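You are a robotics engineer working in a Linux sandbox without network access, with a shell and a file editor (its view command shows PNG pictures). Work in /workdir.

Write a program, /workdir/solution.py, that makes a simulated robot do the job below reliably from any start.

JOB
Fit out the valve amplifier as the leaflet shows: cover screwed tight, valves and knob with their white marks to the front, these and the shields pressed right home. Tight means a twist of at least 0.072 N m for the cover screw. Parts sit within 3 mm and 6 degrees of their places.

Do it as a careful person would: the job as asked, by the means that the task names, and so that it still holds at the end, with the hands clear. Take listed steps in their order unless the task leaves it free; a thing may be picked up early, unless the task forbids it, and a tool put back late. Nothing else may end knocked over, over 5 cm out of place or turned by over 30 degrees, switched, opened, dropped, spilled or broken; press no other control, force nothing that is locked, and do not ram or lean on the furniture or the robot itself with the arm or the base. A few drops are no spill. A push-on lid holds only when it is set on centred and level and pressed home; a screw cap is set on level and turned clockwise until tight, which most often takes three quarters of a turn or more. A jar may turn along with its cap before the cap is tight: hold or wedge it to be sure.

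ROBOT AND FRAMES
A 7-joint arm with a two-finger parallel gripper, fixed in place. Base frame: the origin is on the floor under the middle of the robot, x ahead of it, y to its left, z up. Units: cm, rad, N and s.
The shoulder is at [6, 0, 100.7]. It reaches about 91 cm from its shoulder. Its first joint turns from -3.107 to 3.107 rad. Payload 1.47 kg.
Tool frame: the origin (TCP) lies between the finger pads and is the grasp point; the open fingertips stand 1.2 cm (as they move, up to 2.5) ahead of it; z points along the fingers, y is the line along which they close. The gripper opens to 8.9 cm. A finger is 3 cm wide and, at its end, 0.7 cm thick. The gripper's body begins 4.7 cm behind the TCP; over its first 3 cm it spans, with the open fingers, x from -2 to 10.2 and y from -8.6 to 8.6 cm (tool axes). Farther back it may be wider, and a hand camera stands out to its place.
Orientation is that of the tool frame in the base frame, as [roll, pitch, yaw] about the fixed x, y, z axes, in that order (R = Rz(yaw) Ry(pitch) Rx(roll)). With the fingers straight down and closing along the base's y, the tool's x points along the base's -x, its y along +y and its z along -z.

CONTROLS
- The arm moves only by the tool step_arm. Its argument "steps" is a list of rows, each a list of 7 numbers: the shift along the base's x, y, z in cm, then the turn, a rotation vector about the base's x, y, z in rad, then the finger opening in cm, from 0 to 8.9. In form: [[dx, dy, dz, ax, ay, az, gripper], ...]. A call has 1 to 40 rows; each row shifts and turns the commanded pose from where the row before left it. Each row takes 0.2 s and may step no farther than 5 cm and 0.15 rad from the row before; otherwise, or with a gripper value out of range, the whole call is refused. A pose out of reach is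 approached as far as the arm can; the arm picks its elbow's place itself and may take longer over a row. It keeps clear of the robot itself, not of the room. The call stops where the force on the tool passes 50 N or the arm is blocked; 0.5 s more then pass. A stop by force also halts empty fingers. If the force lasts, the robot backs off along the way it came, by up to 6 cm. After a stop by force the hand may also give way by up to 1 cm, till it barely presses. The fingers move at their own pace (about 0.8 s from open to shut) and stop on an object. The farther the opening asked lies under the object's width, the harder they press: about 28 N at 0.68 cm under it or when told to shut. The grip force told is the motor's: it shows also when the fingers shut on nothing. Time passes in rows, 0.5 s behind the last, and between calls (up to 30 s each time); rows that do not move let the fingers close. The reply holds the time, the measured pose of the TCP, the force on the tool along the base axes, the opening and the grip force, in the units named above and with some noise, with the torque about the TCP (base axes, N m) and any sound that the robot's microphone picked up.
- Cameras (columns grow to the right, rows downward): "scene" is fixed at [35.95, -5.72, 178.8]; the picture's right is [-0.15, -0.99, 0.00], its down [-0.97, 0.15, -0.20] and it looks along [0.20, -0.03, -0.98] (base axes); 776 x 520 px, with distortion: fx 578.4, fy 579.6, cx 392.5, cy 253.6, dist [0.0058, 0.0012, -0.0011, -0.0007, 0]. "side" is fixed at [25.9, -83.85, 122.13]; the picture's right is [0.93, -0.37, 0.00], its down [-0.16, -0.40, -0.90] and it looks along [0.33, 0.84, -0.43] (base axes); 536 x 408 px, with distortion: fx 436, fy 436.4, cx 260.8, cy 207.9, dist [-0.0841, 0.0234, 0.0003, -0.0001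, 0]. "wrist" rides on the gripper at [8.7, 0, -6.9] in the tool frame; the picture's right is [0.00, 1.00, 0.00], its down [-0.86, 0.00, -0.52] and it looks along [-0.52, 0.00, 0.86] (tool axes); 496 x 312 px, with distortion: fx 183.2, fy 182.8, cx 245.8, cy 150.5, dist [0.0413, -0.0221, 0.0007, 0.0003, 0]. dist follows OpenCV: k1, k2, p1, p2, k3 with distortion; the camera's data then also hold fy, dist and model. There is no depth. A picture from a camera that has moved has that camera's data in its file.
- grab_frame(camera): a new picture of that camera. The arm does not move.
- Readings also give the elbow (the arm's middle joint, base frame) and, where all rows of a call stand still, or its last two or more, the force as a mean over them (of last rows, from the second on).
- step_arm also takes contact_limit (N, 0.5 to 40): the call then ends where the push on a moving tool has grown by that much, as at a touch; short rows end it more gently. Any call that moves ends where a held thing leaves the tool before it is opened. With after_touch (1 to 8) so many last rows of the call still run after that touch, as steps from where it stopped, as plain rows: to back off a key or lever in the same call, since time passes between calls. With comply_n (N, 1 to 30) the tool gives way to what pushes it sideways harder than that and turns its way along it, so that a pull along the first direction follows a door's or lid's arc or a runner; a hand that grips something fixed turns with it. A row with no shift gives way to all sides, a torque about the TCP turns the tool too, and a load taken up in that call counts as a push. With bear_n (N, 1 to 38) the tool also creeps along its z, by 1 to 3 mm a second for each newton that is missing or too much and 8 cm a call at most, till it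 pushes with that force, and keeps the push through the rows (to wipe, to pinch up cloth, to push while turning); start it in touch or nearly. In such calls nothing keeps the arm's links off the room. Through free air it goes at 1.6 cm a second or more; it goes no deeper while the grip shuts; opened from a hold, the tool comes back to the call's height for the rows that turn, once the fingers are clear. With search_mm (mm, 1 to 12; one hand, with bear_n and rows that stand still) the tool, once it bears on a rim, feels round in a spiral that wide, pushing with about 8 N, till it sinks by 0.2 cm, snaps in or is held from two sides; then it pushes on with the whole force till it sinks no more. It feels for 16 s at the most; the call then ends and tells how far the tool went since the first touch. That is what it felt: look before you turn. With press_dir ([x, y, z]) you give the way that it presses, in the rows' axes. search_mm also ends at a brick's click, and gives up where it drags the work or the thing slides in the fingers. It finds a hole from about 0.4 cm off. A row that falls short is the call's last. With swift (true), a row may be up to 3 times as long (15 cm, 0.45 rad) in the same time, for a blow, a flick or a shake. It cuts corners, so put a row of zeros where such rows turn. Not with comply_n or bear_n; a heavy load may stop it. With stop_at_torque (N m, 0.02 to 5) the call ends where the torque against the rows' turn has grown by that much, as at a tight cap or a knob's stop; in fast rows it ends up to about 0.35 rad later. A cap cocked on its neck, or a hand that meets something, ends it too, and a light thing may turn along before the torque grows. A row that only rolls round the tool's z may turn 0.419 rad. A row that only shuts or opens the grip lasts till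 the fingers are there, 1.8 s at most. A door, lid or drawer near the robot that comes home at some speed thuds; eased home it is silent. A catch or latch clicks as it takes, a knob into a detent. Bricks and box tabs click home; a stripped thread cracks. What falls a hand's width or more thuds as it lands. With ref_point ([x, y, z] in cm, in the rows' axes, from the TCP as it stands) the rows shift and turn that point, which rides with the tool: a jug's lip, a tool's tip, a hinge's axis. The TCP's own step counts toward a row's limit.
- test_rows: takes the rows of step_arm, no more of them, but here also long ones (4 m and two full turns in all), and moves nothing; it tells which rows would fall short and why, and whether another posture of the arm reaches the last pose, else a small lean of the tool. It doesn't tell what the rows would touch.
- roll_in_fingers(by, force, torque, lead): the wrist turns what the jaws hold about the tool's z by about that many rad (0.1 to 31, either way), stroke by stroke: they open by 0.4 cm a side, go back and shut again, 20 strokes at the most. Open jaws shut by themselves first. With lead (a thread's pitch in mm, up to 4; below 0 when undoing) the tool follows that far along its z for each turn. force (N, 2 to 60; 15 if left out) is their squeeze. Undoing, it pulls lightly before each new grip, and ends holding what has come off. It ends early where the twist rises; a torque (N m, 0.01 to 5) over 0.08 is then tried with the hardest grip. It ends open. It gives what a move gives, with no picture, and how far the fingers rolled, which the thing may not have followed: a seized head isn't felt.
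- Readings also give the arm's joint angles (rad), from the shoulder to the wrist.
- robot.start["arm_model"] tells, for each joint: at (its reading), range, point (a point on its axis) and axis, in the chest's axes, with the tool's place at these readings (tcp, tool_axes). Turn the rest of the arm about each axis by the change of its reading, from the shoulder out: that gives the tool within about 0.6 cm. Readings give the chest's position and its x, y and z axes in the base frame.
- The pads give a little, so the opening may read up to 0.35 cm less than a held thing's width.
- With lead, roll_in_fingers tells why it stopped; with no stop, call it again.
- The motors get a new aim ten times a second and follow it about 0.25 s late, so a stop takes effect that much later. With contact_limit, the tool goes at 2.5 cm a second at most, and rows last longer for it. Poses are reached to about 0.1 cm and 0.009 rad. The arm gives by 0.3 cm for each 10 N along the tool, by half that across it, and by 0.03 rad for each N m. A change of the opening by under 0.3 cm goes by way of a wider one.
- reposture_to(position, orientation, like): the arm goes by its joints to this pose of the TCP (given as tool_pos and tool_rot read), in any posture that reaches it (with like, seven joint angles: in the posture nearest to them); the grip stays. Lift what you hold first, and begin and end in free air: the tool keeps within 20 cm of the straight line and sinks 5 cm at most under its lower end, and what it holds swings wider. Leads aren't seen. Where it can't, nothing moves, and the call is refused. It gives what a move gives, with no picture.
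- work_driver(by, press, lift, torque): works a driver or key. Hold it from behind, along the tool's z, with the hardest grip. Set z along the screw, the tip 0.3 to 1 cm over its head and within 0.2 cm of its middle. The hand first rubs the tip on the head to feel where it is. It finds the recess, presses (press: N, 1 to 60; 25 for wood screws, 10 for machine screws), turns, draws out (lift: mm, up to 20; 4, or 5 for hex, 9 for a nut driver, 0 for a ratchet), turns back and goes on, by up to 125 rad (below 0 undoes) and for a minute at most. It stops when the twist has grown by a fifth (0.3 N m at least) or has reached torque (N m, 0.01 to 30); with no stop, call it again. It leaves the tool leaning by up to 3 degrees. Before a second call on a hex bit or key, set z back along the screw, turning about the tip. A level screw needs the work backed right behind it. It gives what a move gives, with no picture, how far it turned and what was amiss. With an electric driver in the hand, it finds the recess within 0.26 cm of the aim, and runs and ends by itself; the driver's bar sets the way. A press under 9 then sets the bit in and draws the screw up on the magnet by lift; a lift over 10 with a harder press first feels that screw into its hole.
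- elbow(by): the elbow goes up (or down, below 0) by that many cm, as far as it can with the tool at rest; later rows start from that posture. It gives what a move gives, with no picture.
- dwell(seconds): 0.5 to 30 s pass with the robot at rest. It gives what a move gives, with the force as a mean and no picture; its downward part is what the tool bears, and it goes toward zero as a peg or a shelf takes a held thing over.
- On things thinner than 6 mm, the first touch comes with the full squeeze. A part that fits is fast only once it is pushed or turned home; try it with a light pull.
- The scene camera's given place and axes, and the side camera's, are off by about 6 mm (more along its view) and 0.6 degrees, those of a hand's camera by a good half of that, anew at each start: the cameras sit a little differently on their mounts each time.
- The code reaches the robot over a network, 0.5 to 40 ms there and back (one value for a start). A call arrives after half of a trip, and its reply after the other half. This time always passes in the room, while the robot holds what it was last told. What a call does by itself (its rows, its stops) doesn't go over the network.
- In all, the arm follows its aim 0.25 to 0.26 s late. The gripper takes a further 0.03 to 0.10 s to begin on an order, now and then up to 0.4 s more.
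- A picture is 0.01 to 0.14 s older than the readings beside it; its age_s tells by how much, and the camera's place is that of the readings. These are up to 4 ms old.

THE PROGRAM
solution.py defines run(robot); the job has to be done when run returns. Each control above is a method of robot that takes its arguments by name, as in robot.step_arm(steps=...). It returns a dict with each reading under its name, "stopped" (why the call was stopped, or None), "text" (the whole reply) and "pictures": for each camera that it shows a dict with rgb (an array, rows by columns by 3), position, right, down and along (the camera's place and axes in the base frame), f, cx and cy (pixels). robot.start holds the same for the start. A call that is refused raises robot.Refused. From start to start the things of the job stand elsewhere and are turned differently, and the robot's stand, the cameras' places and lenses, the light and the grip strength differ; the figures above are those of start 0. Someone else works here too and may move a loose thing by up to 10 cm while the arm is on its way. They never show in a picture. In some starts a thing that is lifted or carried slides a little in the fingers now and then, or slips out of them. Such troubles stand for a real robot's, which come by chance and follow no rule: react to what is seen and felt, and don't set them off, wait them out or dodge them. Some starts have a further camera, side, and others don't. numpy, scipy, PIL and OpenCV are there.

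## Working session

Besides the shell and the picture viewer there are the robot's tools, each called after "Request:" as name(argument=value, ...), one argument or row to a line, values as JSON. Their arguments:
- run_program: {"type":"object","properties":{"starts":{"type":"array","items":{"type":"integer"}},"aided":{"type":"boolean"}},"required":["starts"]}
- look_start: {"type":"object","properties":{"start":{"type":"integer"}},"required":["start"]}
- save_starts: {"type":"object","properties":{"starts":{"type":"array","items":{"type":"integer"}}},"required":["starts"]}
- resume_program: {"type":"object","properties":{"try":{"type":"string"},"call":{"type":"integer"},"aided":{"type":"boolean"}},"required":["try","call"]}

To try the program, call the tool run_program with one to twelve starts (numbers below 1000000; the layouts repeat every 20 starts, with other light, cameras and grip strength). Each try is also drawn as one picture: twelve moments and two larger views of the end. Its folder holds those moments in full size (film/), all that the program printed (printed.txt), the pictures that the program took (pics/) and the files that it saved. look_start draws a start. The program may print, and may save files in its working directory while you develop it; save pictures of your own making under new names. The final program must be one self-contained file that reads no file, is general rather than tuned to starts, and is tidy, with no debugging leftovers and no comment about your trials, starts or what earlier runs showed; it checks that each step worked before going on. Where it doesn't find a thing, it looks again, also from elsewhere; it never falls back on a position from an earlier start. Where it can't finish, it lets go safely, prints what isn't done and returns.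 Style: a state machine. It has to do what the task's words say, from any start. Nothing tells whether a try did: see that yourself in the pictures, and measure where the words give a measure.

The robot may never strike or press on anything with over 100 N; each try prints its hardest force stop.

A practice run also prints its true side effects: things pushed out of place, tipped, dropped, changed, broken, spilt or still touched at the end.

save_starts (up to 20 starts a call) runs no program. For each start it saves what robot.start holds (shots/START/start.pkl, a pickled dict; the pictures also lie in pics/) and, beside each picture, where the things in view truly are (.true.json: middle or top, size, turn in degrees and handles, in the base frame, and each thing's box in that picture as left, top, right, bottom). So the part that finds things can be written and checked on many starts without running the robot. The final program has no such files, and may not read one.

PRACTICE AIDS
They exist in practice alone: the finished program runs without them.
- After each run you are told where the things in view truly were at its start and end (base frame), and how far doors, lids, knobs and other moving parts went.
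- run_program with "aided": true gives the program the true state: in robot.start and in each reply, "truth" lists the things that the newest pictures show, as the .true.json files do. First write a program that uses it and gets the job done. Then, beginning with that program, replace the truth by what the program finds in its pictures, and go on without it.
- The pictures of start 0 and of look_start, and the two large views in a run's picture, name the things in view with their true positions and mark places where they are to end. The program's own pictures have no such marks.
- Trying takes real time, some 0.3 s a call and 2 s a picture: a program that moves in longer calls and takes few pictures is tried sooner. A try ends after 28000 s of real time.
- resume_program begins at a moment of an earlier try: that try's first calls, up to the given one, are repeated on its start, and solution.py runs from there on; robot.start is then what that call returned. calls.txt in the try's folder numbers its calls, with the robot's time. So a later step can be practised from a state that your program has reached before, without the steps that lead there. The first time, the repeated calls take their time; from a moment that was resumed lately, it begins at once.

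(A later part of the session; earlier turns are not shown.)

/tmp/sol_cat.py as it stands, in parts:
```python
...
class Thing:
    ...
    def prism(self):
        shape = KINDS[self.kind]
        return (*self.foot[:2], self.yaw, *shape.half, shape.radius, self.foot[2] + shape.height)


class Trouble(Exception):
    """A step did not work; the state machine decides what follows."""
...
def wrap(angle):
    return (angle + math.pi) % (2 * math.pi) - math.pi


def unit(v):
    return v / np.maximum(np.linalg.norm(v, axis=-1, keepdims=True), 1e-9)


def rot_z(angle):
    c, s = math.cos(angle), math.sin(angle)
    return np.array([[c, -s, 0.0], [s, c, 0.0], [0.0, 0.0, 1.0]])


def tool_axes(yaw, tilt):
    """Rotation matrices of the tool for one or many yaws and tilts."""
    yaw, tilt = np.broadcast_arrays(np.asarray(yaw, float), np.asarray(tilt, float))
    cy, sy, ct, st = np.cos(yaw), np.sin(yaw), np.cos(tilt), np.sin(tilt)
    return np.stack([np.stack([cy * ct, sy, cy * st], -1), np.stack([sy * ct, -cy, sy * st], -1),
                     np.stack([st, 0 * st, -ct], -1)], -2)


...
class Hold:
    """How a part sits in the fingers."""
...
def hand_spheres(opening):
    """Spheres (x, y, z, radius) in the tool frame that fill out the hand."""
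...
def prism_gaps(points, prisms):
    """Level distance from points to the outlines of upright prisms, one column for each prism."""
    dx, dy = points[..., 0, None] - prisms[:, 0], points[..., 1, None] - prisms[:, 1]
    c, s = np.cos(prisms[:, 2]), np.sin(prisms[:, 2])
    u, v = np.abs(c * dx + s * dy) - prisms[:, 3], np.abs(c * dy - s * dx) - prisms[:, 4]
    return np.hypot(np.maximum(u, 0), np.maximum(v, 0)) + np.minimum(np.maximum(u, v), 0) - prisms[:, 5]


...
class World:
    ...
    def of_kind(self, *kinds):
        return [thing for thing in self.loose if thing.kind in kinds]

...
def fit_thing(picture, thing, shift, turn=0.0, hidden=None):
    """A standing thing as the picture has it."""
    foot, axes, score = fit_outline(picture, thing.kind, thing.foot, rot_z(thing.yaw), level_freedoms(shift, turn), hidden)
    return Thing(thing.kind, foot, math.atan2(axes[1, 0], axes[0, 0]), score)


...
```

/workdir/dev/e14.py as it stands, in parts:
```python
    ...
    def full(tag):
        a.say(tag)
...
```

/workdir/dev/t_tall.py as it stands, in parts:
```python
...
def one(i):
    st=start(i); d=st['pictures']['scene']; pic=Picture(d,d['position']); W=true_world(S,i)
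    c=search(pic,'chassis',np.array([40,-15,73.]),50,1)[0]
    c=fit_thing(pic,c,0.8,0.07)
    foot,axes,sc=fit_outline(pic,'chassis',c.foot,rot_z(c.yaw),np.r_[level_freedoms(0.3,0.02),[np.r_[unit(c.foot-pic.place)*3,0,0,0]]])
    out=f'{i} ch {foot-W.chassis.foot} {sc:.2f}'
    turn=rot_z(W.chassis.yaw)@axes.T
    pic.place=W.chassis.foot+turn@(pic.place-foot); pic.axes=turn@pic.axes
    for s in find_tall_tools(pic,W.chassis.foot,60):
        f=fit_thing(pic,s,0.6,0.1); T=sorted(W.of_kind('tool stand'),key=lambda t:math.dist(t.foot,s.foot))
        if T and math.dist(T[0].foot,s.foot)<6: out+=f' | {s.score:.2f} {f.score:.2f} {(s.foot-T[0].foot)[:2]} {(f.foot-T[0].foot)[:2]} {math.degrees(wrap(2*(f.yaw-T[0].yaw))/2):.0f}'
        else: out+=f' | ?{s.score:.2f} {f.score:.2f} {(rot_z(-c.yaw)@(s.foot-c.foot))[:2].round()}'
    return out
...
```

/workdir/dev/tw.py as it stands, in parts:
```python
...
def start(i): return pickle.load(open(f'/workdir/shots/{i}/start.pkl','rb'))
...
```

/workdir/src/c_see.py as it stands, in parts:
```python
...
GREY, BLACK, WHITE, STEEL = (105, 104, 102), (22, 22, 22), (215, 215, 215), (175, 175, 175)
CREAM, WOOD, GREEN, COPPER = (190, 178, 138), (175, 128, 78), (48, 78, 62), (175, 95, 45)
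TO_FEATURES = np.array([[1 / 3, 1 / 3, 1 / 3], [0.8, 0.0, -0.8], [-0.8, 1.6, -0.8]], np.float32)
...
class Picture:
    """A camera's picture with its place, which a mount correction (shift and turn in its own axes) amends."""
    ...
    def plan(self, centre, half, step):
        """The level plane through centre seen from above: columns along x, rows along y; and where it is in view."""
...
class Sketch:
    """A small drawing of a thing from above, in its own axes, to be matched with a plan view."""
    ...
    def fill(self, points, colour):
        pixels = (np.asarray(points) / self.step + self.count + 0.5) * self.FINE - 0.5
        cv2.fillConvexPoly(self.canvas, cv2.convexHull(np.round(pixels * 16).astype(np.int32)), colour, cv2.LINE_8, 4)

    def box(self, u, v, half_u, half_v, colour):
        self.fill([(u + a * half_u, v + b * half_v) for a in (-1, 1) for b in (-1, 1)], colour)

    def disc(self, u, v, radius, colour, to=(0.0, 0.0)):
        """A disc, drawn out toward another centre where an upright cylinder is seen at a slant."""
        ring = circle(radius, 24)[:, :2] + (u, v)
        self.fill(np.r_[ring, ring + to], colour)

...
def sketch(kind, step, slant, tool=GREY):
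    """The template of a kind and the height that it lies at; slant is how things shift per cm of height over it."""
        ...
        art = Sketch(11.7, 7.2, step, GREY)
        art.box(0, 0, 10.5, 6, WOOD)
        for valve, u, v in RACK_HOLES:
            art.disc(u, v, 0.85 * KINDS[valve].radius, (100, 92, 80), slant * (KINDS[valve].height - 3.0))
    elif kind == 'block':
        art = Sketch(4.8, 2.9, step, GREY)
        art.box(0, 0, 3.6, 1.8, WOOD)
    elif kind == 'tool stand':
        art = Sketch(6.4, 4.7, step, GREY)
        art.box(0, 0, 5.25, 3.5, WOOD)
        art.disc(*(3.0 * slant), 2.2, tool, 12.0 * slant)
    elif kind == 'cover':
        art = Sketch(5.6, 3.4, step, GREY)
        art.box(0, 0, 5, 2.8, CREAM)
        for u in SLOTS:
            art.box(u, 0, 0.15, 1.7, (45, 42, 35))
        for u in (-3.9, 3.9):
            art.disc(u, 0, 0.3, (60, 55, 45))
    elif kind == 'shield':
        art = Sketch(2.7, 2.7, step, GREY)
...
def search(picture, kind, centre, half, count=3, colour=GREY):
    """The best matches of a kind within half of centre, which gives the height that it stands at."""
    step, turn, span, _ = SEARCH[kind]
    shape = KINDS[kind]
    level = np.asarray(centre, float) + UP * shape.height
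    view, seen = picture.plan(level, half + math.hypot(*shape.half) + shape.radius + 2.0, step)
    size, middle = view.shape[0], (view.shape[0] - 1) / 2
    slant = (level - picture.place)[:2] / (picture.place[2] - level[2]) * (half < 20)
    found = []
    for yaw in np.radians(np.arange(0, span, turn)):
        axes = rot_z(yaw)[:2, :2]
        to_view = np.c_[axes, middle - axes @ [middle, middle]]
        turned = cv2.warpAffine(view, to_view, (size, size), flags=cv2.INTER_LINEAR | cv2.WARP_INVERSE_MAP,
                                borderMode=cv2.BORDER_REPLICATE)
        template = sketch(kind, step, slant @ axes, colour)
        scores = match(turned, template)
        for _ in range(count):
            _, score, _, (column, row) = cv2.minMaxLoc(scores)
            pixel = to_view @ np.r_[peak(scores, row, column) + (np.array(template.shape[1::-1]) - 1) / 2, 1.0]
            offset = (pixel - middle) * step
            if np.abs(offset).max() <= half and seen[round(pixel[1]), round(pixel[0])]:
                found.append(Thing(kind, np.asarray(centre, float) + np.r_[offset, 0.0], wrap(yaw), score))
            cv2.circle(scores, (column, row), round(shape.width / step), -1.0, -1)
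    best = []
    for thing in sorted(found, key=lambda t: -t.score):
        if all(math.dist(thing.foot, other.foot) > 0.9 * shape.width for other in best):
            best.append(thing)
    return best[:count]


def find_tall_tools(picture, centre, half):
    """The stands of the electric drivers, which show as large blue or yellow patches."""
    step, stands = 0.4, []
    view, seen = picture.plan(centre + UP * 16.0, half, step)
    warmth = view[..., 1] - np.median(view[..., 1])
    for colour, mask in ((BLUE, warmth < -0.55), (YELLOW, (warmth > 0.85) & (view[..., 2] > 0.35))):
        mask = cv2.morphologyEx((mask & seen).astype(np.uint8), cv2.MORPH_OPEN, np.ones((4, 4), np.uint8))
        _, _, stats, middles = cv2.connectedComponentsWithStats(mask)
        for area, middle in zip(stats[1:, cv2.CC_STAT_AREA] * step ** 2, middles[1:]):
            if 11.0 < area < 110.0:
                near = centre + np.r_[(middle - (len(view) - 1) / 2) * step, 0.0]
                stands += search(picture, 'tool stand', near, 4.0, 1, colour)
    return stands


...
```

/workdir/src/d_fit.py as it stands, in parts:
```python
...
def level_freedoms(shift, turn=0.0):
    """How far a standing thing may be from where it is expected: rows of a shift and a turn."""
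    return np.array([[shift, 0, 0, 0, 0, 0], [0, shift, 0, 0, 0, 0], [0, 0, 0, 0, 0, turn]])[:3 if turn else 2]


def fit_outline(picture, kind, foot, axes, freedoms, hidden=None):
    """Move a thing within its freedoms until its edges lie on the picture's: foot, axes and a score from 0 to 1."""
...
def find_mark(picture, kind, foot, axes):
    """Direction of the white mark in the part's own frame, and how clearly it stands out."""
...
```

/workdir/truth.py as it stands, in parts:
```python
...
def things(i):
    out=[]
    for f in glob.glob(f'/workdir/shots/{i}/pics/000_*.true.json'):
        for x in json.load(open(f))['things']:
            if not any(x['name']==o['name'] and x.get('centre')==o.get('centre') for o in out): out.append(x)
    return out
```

View /workdir/v/a.png

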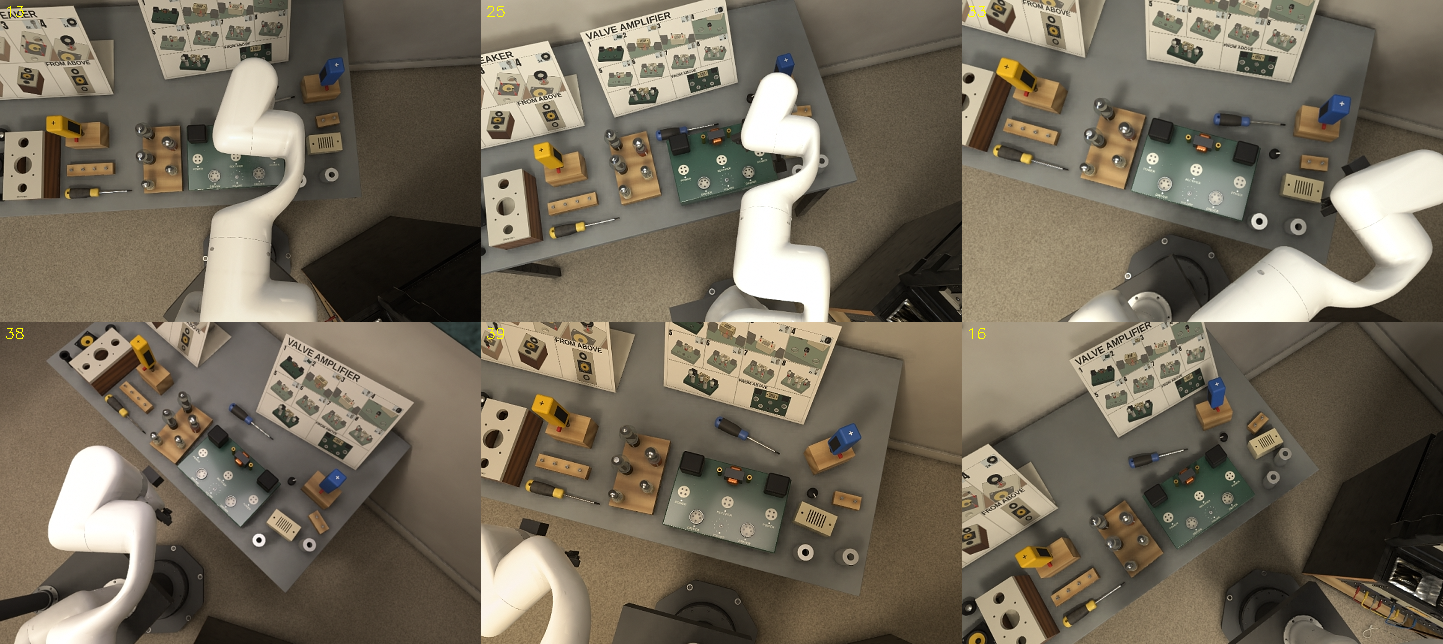

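```bash
cd /workdir; python3 - <<'E'
p='src/c_see.py'; s=open(p).read()
s=s.replace("(48, 78, 62)","(72, 102, 88)")
s=s.replace("""    def box(self, u, v, half_u, half_v, colour):
        self.fill([(u + a * half_u, v + b * half_v) for a in (-1, 1) for b in (-1, 1)], colour)
""","""    def box(self, u, v, half_u, half_v, colour, to=(0.0, 0.0)):
        corners = np.array([(u + a * half_u, v + b * half_v) for a in (-1, 1) for b in (-1, 1)])
        self.fill(np.r_[corners, corners + to], colour)
""")
s=s.replace("""        art = Sketch(6.4, 4.7, step, GREY)
        art.box(0, 0, 5.25, 3.5, WOOD)
        art.disc(*(3.0 * slant), 2.2, tool, 12.0 * slant)
""","""        art = Sketch(8.7, 8.7, step, GREY)
        art.box(0, 0, 5.25, 3.5, (120, 85, 50), -6.5 * slant)
        art.box(0, 0, 5.25, 3.5, WOOD)
        art.box(*(4.5 * slant), 2.2, 2.2, tool, 13.5 * slant)
""")
s=s.replace("""    view, seen = picture.plan(level, half + math.hypot(*shape.half) + shape.radius + 2.0, step)""","""    view, seen = picture.plan(level, half + step * math.hypot(*sketch(kind, step, np.zeros(2)).shape[:2]) / 2, step)""")
s=s.replace("round(shape.width / step), -1.0, -1)","round(apart / step), -1.0, -1)")
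s=s.replace("""    found = []
    for yaw in np.radians""","""    found, apart = [], min(0.9 * shape.width, 6.0)
    for yaw in np.radians""")
s=s.replace("""        if all(math.dist(thing.foot, other.foot) > 0.9 * shape.width for other in best):""","""        if all(math.dist(thing.foot, other.foot) > apart or (span > 180 and abs(wrap(thing.yaw - other.yaw)) > 2.0)
               for other in best):""")
s=s.replace("'tool stand', near, 4.0, 1, colour)","'tool stand', near, 6.0, 1, colour)")
open(p,'w').write(s)
p='dev/t_tall.py'; s=open(p).read()
s=s.replace("""    c=search(pic,'chassis',np.array([40,-15,73.]),50,1)[0]
    c=fit_thing(pic,c,0.8,0.07)
""","""    G=search(pic,'chassis',np.array([40,-15,73.]),50,5); F=[fit_thing(pic,c,0.8,0.07) for c in G]
    k=int(np.argmax([f.score for f in F])); c=F[k]
""").replace("out=f'{i} ch {foot-W.chassis.foot} {sc:.2f}'","out=f'{i} ch #{k} {G[k].score:.2f} {sorted(f.score for f in F)[-2]:.2f} {sc:.2f}'")
open(p,'w').write(s)
E
export OMP_NUM_THREADS=1; time python3 dev/t_tall.py "range(0,60)"
```

```text
0 ch #0 0.68 0.34 0.68 | ?0.85 0.57 [ 20. -29.] | 0.74 0.63 [-0.04 -0.15] [0.01 0.01] 3
1 ch #0 0.65 0.30 0.70 | 0.82 0.56 [0.42 0.04] [ 0.51 -0.  ] 1
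2 ch #0 0.67 0.40 0.85 | 0.85 0.63 [ 0.51 -0.25] [ 0.2  -0.07] 0 | ?0.62 0.66 [ 9. 47.]
3 ch #0 0.63 0.35 0.79 | 0.81 0.67 [ 0.39 -0.53] [ 0.14 -0.12] 0 | 0.85 0.64 [0.11 0.12] [-0.06 -0.08] 2
4 ch #0 0.66 0.27 0.75 | 0.83 0.60 [ 0.31 -0.17] [ 0.07 -0.04] 0 | ?0.69 0.50 [10. 47.]
5 ch #0 0.63 0.30 0.78 | 0.85 0.65 [ 0.37 -0.18] [0.01 0.2 ] 0 | 0.72 0.63 [0.43 0.77] [0.14 0.23] 1
6 ch #0 0.62 0.40 0.72 | 0.79 0.72 [ 0.3  -0.03] [0.1  0.07] 0 | 0.63 0.68 [-0.12  0.24] [0.   0.04] 2
7 ch #0 0.64 0.26 0.73 | ?0.81 0.67 [ 10. -29.] | 0.67 0.67 [0.38 0.28] [0.43 0.18] 2
8 ch #0 0.62 0.35 0.78 | 0.85 0.64 [ 0.34 -0.25] [ 0.09 -0.01] 0 | 0.75 0.63 [ 0.01 -0.15] [-0.17 -0.15] 3
9 ch #0 0.62 0.32 0.70 | 0.86 0.65 [ 0.49 -0.33] [ 0.19 -0.18] -0 | 0.63 0.64 [-0.11  0.05] [-0.03 -0.11] 4
10 ch #0 0.67 0.29 0.76 | ?0.87 0.61 [ 23. -22.] | 0.71 0.64 [-0.17  0.01] [-0.   -0.01] 3
11 ch #0 0.64 0.26 0.76 | ?0.77 0.61 [-22.  19.] | ?0.60 0.50 [ -9. -54.]
12 ch #0 0.68 0.26 0.71 | 0.82 0.66 [ 0.18 -0.01] [0.04 0.13] -0 | ?0.81 0.65 [ 9. 45.]
13 ch #1 0.43 0.16 0.23 | ?0.83 0.64 [-48. -17.] | ?0.70 0.54 [ 25. -42.]
14 ch #0 0.66 0.28 0.71 | ?0.75 0.65 [ 22. -26.] | 0.74 0.53 [0.36 0.08] [-0.   -0.18] 8
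15 ch #0 0.66 0.28 0.70 | 0.81 0.65 [ 0.12 -0.17] [-0.03  0.11] 0 | 0.72 0.47 [0.16 0.24] [-0.01  0.22] 12
16 ch #0 0.70 0.35 0.76 | ?0.82 0.61 [ 20. -23.] | ?0.78 0.61 [ 7. 45.]
17 ch #0 0.65 0.26 0.82 | ?0.87 0.64 [ 21. -20.] | ?0.71 0.61 [ 9. 46.]
18 ch #0 0.62 0.27 0.72 | ?0.77 0.68 [ 18. -26.] | 0.63 0.61 [-0.15 -0.15] [-0.12 -0.15] 7
19 ch #0 0.64 0.33 0.69 | ?0.80 0.65 [ 21. -23.] | 0.57 0.53 [2.06 4.84] [1.88 4.36] -14
20 ch #0 0.73 0.27 0.69 | ?0.80 0.66 [ 19. -30.] | 0.65 0.76 [ 0.06 -0.82] [ 0.04 -0.12] -1
21 ch #0 0.62 0.40 0.72 | 0.60 0.77 [-0.25 -0.14] [0.03 0.03] 0 | ?0.58 0.60 [ 6. 53.]
22 ch #0 0.67 0.31 0.82 | 0.85 0.57 [ 0.28 -0.11] [0.04 0.04] 0 | ?0.62 0.64 [10. 47.]
23 ch #0 0.67 0.32 0.75 | 0.84 0.62 [ 0.28 -0.3 ] [ 0.09 -0.03] 0 | 0.70 0.54 [-0.01  0.24] [-0.06  0.2 ] 9
24 ch #0 0.57 0.34 0.74 | 0.78 0.60 [ 0.31 -0.24] [-0.14  0.09] 1 | ?0.79 0.63 [ 9. 46.]
25 ch #2 0.41 0.22 0.32 | ?0.30 0.20 [-11.  -7.] | ?0.84 0.66 [60.  7.]
26 ch #0 0.61 0.27 0.70 | 0.73 0.67 [ 0.44 -0.39] [0.14 0.03] 1 | 0.82 0.65 [-0.12  0.06] [-0.16  0.  ] 3
27 ch #0 0.71 0.24 0.79 | ?0.80 0.58 [ 11. -29.] | 0.68 0.60 [0.33 0.04] [ 0.24 -0.  ] 4
28 ch #0 0.67 0.35 0.78 | 0.66 0.72 [ 0.04 -0.12] [ 0.11 -0.01] 0 | 0.66 0.78 [-0.19  0.18] [-0.01 -0.14] 1
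29 ch #0 0.71 0.27 0.84 | 0.88 0.63 [ 0.29 -0.21] [0.09 0.01] 0 | 0.74 0.64 [0.19 0.16] [0.06 0.01] 2
30 ch #0 0.68 0.28 0.72 | ?0.86 0.68 [ 24. -21.] | 0.79 0.65 [-0.16 -0.27] [-0.12 -0.09] 4
31 ch #0 0.59 0.39 0.80 | ?0.80 0.61 [-20.  19.] | 0.78 0.61 [-0.25  0.  ] [-0.17  0.05] 2
32 ch #0 0.64 0.31 0.75 | 0.77 0.66 [ 0.07 -0.2 ] [0.18 0.01] 1 | ?0.64 0.59 [ 7. 47.]
33 ch #0 0.62 0.30 0.67 | 0.83 0.65 [-0.02 -0.27] [0.09 0.05] -0 | ?0.70 0.61 [ 9. 45.]
34 ch #0 0.69 0.31 0.78 | ?0.77 0.68 [ 21. -27.] | 0.51 0.28 [0.32 0.57] [0.74 0.5 ] 17
35 ch #0 0.62 0.34 0.73 | 0.70 0.69 [ 0.06 -0.07] [0.05 0.03] 1
36 ch #0 0.62 0.35 0.66 | ?0.81 0.70 [ 22. -22.] | ?0.59 0.49 [11. 52.]
37 ch #0 0.70 0.35 0.76 | ?0.87 0.61 [ 21. -20.] | ?0.78 0.65 [10. 46.]
38 ch #1 0.59 0.30 0.61 | ?0.82 0.73 [ 18. -27.] | 0.61 0.63 [-0.19  0.15] [-0.18  0.11] 7
39 ch #0 0.62 0.31 0.70 | ?0.79 0.66 [ 21. -24.] | 0.71 0.57 [-0.08 -0.05] [-0.07 -0.07] 8
40 ch #0 0.70 0.26 0.78 | ?0.70 0.66 [ 19. -29.] | 0.64 0.48 [-0.13  0.3 ] [-0.61  0.15] 14
41 ch #2 0.45 0.20 0.31
42 ch #0 0.62 0.23 0.59 | 0.84 0.65 [ 0.37 -0.3 ] [ 0.23 -0.07] 1 | ?0.68 0.51 [ 7. 46.]
43 ch #0 0.69 0.28 0.83 | 0.84 0.63 [ 0.47 -0.35] [ 0.14 -0.07] 0 | 0.72 0.65 [0.16 0.12] [ 0.05 -0.07] 3
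44 ch #0 0.66 0.27 0.72 | 0.79 0.62 [ 0.28 -0.16] [-0.02  0.07] 0 | ?0.81 0.63 [ 9. 48.]
45 ch #0 0.59 0.23 0.71 | 0.80 0.68 [ 0.27 -0.13] [0.03 0.1 ] 1 | 0.62 0.62 [-0.14  0.24] [-0.01  0.15] 8
46 ch #0 0.62 0.30 0.66 | 0.70 0.65 [ 0.11 -0.22] [-0.11  0.03] -0 | 0.77 0.69 [-0.01 -0.14] [-0.03  0.04] 2
47 ch #0 0.62 0.24 0.71 | ?0.78 0.71 [ 11. -29.] | 0.63 0.59 [ 0.07 -0.02] [ 0.26 -0.14] 8
48 ch #0 0.65 0.31 0.72 | 0.85 0.63 [ 0.42 -0.33] [ 0.07 -0.04] -0 | 0.77 0.62 [-0.11 -0.08] [-0.13 -0.08] 4
49 ch #0 0.70 0.30 0.80 | 0.83 0.64 [ 0.27 -0.36] [0.06 0.  ] 0 | 0.79 0.65 [0.17 0.02] [0.04 0.04] 3
50 ch #0 0.72 0.32 0.79 | ?0.71 0.74 [ 23. -22.] | 0.71 0.74 [ 0.05 -0.23] [0.08 0.11] 1
51 ch #0 0.65 0.39 0.79 | ?0.80 0.57 [-21.  20.] | 0.75 0.66 [-0.28 -0.2 ] [-0.01 -0.02] 0
52 ch #0 0.66 0.27 0.75 | 0.83 0.61 [ 0.24 -0.14] [-0.25  0.17] -1 | ?0.75 0.65 [10. 45.]
53 ch #0 0.60 0.25 0.72 | 0.69 0.56 [ 0.01 -0.77] [ 0.24 -0.34] 3 | ?0.83 0.64 [ 9. 46.]
54 ch #0 0.63 0.30 0.77 | ?0.79 0.67 [ 21. -27.] | 0.69 0.62 [0.03 0.09] [ 0.14 -0.01] 7
55 ch #0 0.65 0.33 0.71 | 0.79 0.66 [ 0.21 -0.28] [ 0.08 -0.02] 1 | 0.75 0.67 [-0.04 -0.18] [-0.08 -0.05] 2
56 ch #0 0.73 0.23 0.83 | ?0.84 0.62 [ 21. -22.] | ?0.68 0.62 [ 9. 46.]
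57 ch #0 0.64 0.25 0.76 | ?0.89 0.64 [ 20. -20.] | ?0.72 0.62 [ 9. 46.]
58 ch #0 0.65 0.27 0.81 | ?0.85 0.64 [ 19. -27.] | 0.68 0.49 [0.15 0.15] [-0.12  0.08] 13
59 ch #0 0.64 0.34 0.77 | ?0.80 0.64 [ 20. -25.] | 0.67 0.64 [0.14 0.59] [0.04 0.27] 2
real	1m19.225s
user	2m30.237s
sys	0m4.448s
```

```bash
cd /workdir; cat > src/e_arm.py <<'E'


# ------------------------------------------------------------------------------------------------ arm and eyes

class Arm:
    """The robot's controls in terms of hand poses. Every move starts from the measured pose."""

    def __init__(self, robot):
        self.robot, self.opening = robot, min(robot.start['finger_gap'], 8.9)
        self.note(robot.start)

    def note(self, reply):
        self.reply, self.gap, self.joints = reply, reply['finger_gap'], np.array(reply['joint angles'])
        self.position = np.array(reply['tool_pos'], float)
        self.axes = Rotation.from_euler('xyz', reply['tool_rot']).as_matrix()

    @property
    def pose(self):
        return np.r_[self.position, math.atan2(self.axes[0, 1], -self.axes[1, 1]), math.atan2(self.axes[2, 0], -self.axes[2, 2])]

    def at(self, point):
        """Where a point of the tool frame is."""
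        return self.position + self.axes @ point

    def step(self, rows, **options):
        """Run rows of shifts and turns; tells whether they all ran."""
        for first in range(0, len(rows), 40):
            steps = [[*map(float, row), float(self.opening)] for row in rows[first:first + 40]]
            self.note(self.robot.step_arm(steps=steps, **options))
            if self.reply['stopped'] or 'out of reach' in self.reply['text']:
                return False
        return True

    def rows_through(self, poses):
        turns = Rotation.from_matrix([self.axes, *tool_axes(poses[:, 3], poses[:, 4])])
        return np.c_[np.diff(np.vstack([self.position, poses[:, :3]]), axis=0), (turns[1:] * turns[:-1].inv()).as_rotvec()]

    def follow(self, poses):
        """Go through the poses of a planned path and come to rest."""
        if not self.step(np.r_[self.rows_through(poses), np.zeros((1, 6))]):
            raise Trouble(f"the arm was stopped on its way: {self.reply['stopped'] or 'out of reach'}")

    def line(self, pose, pace=0.5, touch=None):
        """Go straight to a pose, by pace for each row; tells whether it got there without a touch."""
        whole = self.rows_through(pose[None])[0]
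        count = math.ceil(max(np.linalg.norm(whole[:3]) / pace, np.linalg.norm(whole[3:]) / 0.06, 1))
        return self.step([whole / count] * count, **({'contact_limit': touch} if touch else {}))

    def align(self, pose, point, tolerance=0.05):
        """Nudge the hand until a point of the tool frame lies where it would at this pose."""
        axes = tool_axes(*pose[3:])
        for _ in range(4):
            miss = pose[:3] + axes @ point - self.at(point)
            turn = Rotation.from_matrix(axes @ self.axes.T).as_rotvec()
            turn *= np.linalg.norm(turn) > 0.01
            if np.linalg.norm(miss) < tolerance and not turn.any():
                return
            self.step([0.8 * np.r_[miss - np.cross(turn, self.axes @ point), turn]])

    def fingers(self, opening):
        self.opening = max(opening, 0.0)
        self.step(np.zeros((1, 6)))

    def bear(self, force, rows=8, **options):
        """Press straight down with a force; tells whether something snapped home."""
        self.step(np.zeros((rows, 6)), bear_n=force, press_dir=DOWN.tolist(), **options)
        return 'snap' in self.reply['text'].partition('heard')[2]

    def roll(self, by, torque, lead):
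        """Twirl what stands between the fingers; tells whether the twist reached the torque."""
        self.note(self.robot.roll_in_fingers(by=by, force=15, torque=torque, lead=lead))
        self.opening = self.gap
        return 'rose to the torque' in (self.reply['stopped'] or '')

    def repose(self, pose, joints):
        """Go to a pose by the joints, into the posture nearest to these."""
        angles = Rotation.from_matrix(tool_axes(*pose[3:])).as_euler('xyz')
        self.note(self.robot.reposture_to(position=pose[:3].tolist(), orientation=angles.tolist(), like=joints.tolist()))


class Eyes:
    """Takes pictures and finds the things of the job in them."""

    def __init__(self, robot, arm, world):
        self.robot, self.arm, self.world = robot, arm, world
        self.mount = np.zeros(6)
        self.corrections = {}       # for each fixed camera, its true place and axes

    def hand(self):
        spheres = hand_spheres(self.arm.gap)
        spheres = spheres[spheres[:, 2] > -6.0]
        data = self.robot.grab_frame(camera='wrist')['pictures']['wrist']
        return Picture(data, self.arm.at(CAMERA_IN_TOOL), self.mount,
                       (self.arm.position + spheres[:, :3] @ self.arm.axes.T, spheres[:, 3] + 0.25))

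    def fixed(self, camera):
        links = [np.array(self.arm.reply['elbow']), self.arm.at([0.0, 0.0, -30.0]), self.arm.position]
        centres = np.concatenate([np.linspace(a, b, 10) for a, b in zip(links, links[1:])])
        data = self.robot.grab_frame(camera=camera)['pictures'][camera]
        picture = Picture(data, data['position'], hand=(centres, np.full(len(centres), 6.0)))
        if camera in self.corrections:
            picture.place, picture.axes = self.corrections[camera]
        return picture

    def correct(self, camera, picture):
        """Shift a fixed camera so that it shows the chassis where the hand's camera has measured it."""
        true = self.world.chassis
        seen = find_chassis(picture, true.foot, 5.0)
        if seen is not None:
            freedoms = np.r_[level_freedoms(0.3, 0.02), [np.r_[3.0 * unit(true.foot - picture.place), 0, 0, 0]]]
            foot, axes, _ = fit_outline(picture, 'chassis', seen.foot, rot_z(seen.yaw), freedoms)
            turn = rot_z(true.yaw) @ axes.T
            self.corrections[camera] = picture.place, picture.axes = true.foot + turn @ (picture.place - foot), turn @ picture.axes

    def hidden(self, picture, *looked_at):
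        """A test of which points lie behind other known things."""
        prisms = np.array([thing.prism() for thing in self.world.standing() if thing not in looked_at])

        def behind(points):
            sight = picture.place - points
            rays = points[:, None] + np.arange(0.7, 20.0, 1.0)[:, None] * (sight / sight[:, 2:])[:, None]
            return ((prism_gaps(rays, prisms) < 0) & (rays[..., 2, None] < prisms[:, 6])).any((1, 2))
        return behind

    def take_stock(self, picture, centre, half, close):
        """Find the loose things round centre and bring the world up to date; returns what was found."""
        centre, fresh = np.r_[centre[:2], self.world.bench], []
        if close:
            stands = [fit_thing(picture, stand, 0.5, 0.08) for stand in self.world.of_kind('tool stand')]
        else:
            stands = [fit_thing(picture, stand, 0.6, 0.1) for stand in find_tall_tools(picture, centre, half) if stand.score > 0.5]
        self.world.merge('tool stand', [stand for stand in stands if stand.score > (0.6 if close else 0.4)], picture)
        for kind in ('rack', 'cover', 'shield', 'block', 'knob'):
            found = []
            for guess in search(picture, kind, centre, half, 5) if self.world.wanted(kind) else ():
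                if guess.score > SEARCH[kind][3] and self.world.is_free(guess, fresh):
                    near = [thing for thing in self.world.of_kind(kind) if math.dist(thing.foot, guess.foot) < 6.0]
                    found.append(self.verify(picture, guess, near))
            found = distinct([thing for thing in found if thing.score > 0.5])[:self.world.wanted(kind)]
            self.world.merge(kind, found, picture)
            fresh += found
        return fresh

    def verify(self, picture, guess, former):
        """Fit a match by its edges, and check it by what only the real thing has."""
        boxy = KINDS[guess.kind].half[0] > 0
        thing = fit_thing(picture, guess, 0.8, 0.1 * boxy)
        if thing.kind == 'rack':
            valves = [fit_thing(picture, valve, 0.4) for valve in self.world.contents(thing)]
            thing.score = 0.3 * thing.score + 0.7 * np.mean([valve.score for valve in valves])
        elif thing.kind == 'knob':
            mark, clarity = find_mark(picture, 'knob', thing.foot, np.eye(3))
            thing.yaw, thing.score = mark, thing.score * (clarity > 0.25)
        elif thing.kind == 'block' and former and abs(wrap(thing.yaw - former[0].yaw)) > math.pi / 2:
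            thing.yaw = wrap(thing.yaw + math.pi)
        return thing

    def part(self, picture, thing, shift):
        """Measure a part where it stands; None if it is not there."""
        found = fit_thing(picture, thing, shift, 0.1 * (thing.kind == 'cover'))
        if found.score < 0.5:
            return None
        if thing.kind in VALVES + ('knob',):
            mark, clarity = find_mark(picture, thing.kind, found.foot, np.eye(3))
            if clarity < (0.05 if thing.kind == 'driver' else 0.25):
                return None
            found.yaw = mark
        return found

    def held(self, picture, hold):
        """Measure how the part sits in the fingers now."""
        arm = self.arm
        foot, axes = arm.at(hold.foot), arm.axes @ hold.axes()
        across = arm.axes[:, 1]
        freedoms = [np.r_[0.6 * np.cross(across, axes[:, 2]), 0, 0, 0]]
        if hold.kind != 'screw':
            freedoms.append(np.r_[0.8 * axes[:, 2], 0, 0, 0])
        if hold.kind not in ('screw', 'knob'):
            freedoms.append(0.1 * np.r_[np.cross(across, foot - arm.position), across])
        foot, axes, score = fit_outline(picture, hold.kind, foot, axes, np.array(freedoms))
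        upright = arm.axes.T @ axes[:, 2]
        seen = Hold(hold.kind, arm.axes.T @ (foot - arm.position), math.atan2(upright[0], -upright[2]), hold.spin)
        if hold.kind in VALVES + ('knob',):
            mark, clarity = find_mark(picture, hold.kind, foot, axes)
            if clarity > (0.05 if hold.kind == 'driver' else 0.25):
                seen.spin += mark
        return seen, score
E
cat >> src/d_fit.py <<'E'


def find_chassis(picture, centre, half):
    """The match whose sockets and posts fit best, or None."""
    fits = [fit_thing(picture, guess, 0.8, 0.07) for guess in search(picture, 'chassis', centre, half, 5)]
    best = max(fits, key=lambda thing: thing.score, default=None)
    return best if best is not None and best.score > 0.48 else None


def distinct(things):
    """The best-scoring things, less those that overlap a better one."""
    kept = []
    for thing in sorted(things, key=lambda t: -t.score):
        if all(math.dist(thing.foot, other.foot) > 0.8 * KINDS[thing.kind].width for other in kept):
            kept.append(thing)
    return kept
E
```

```text
(no output)
```

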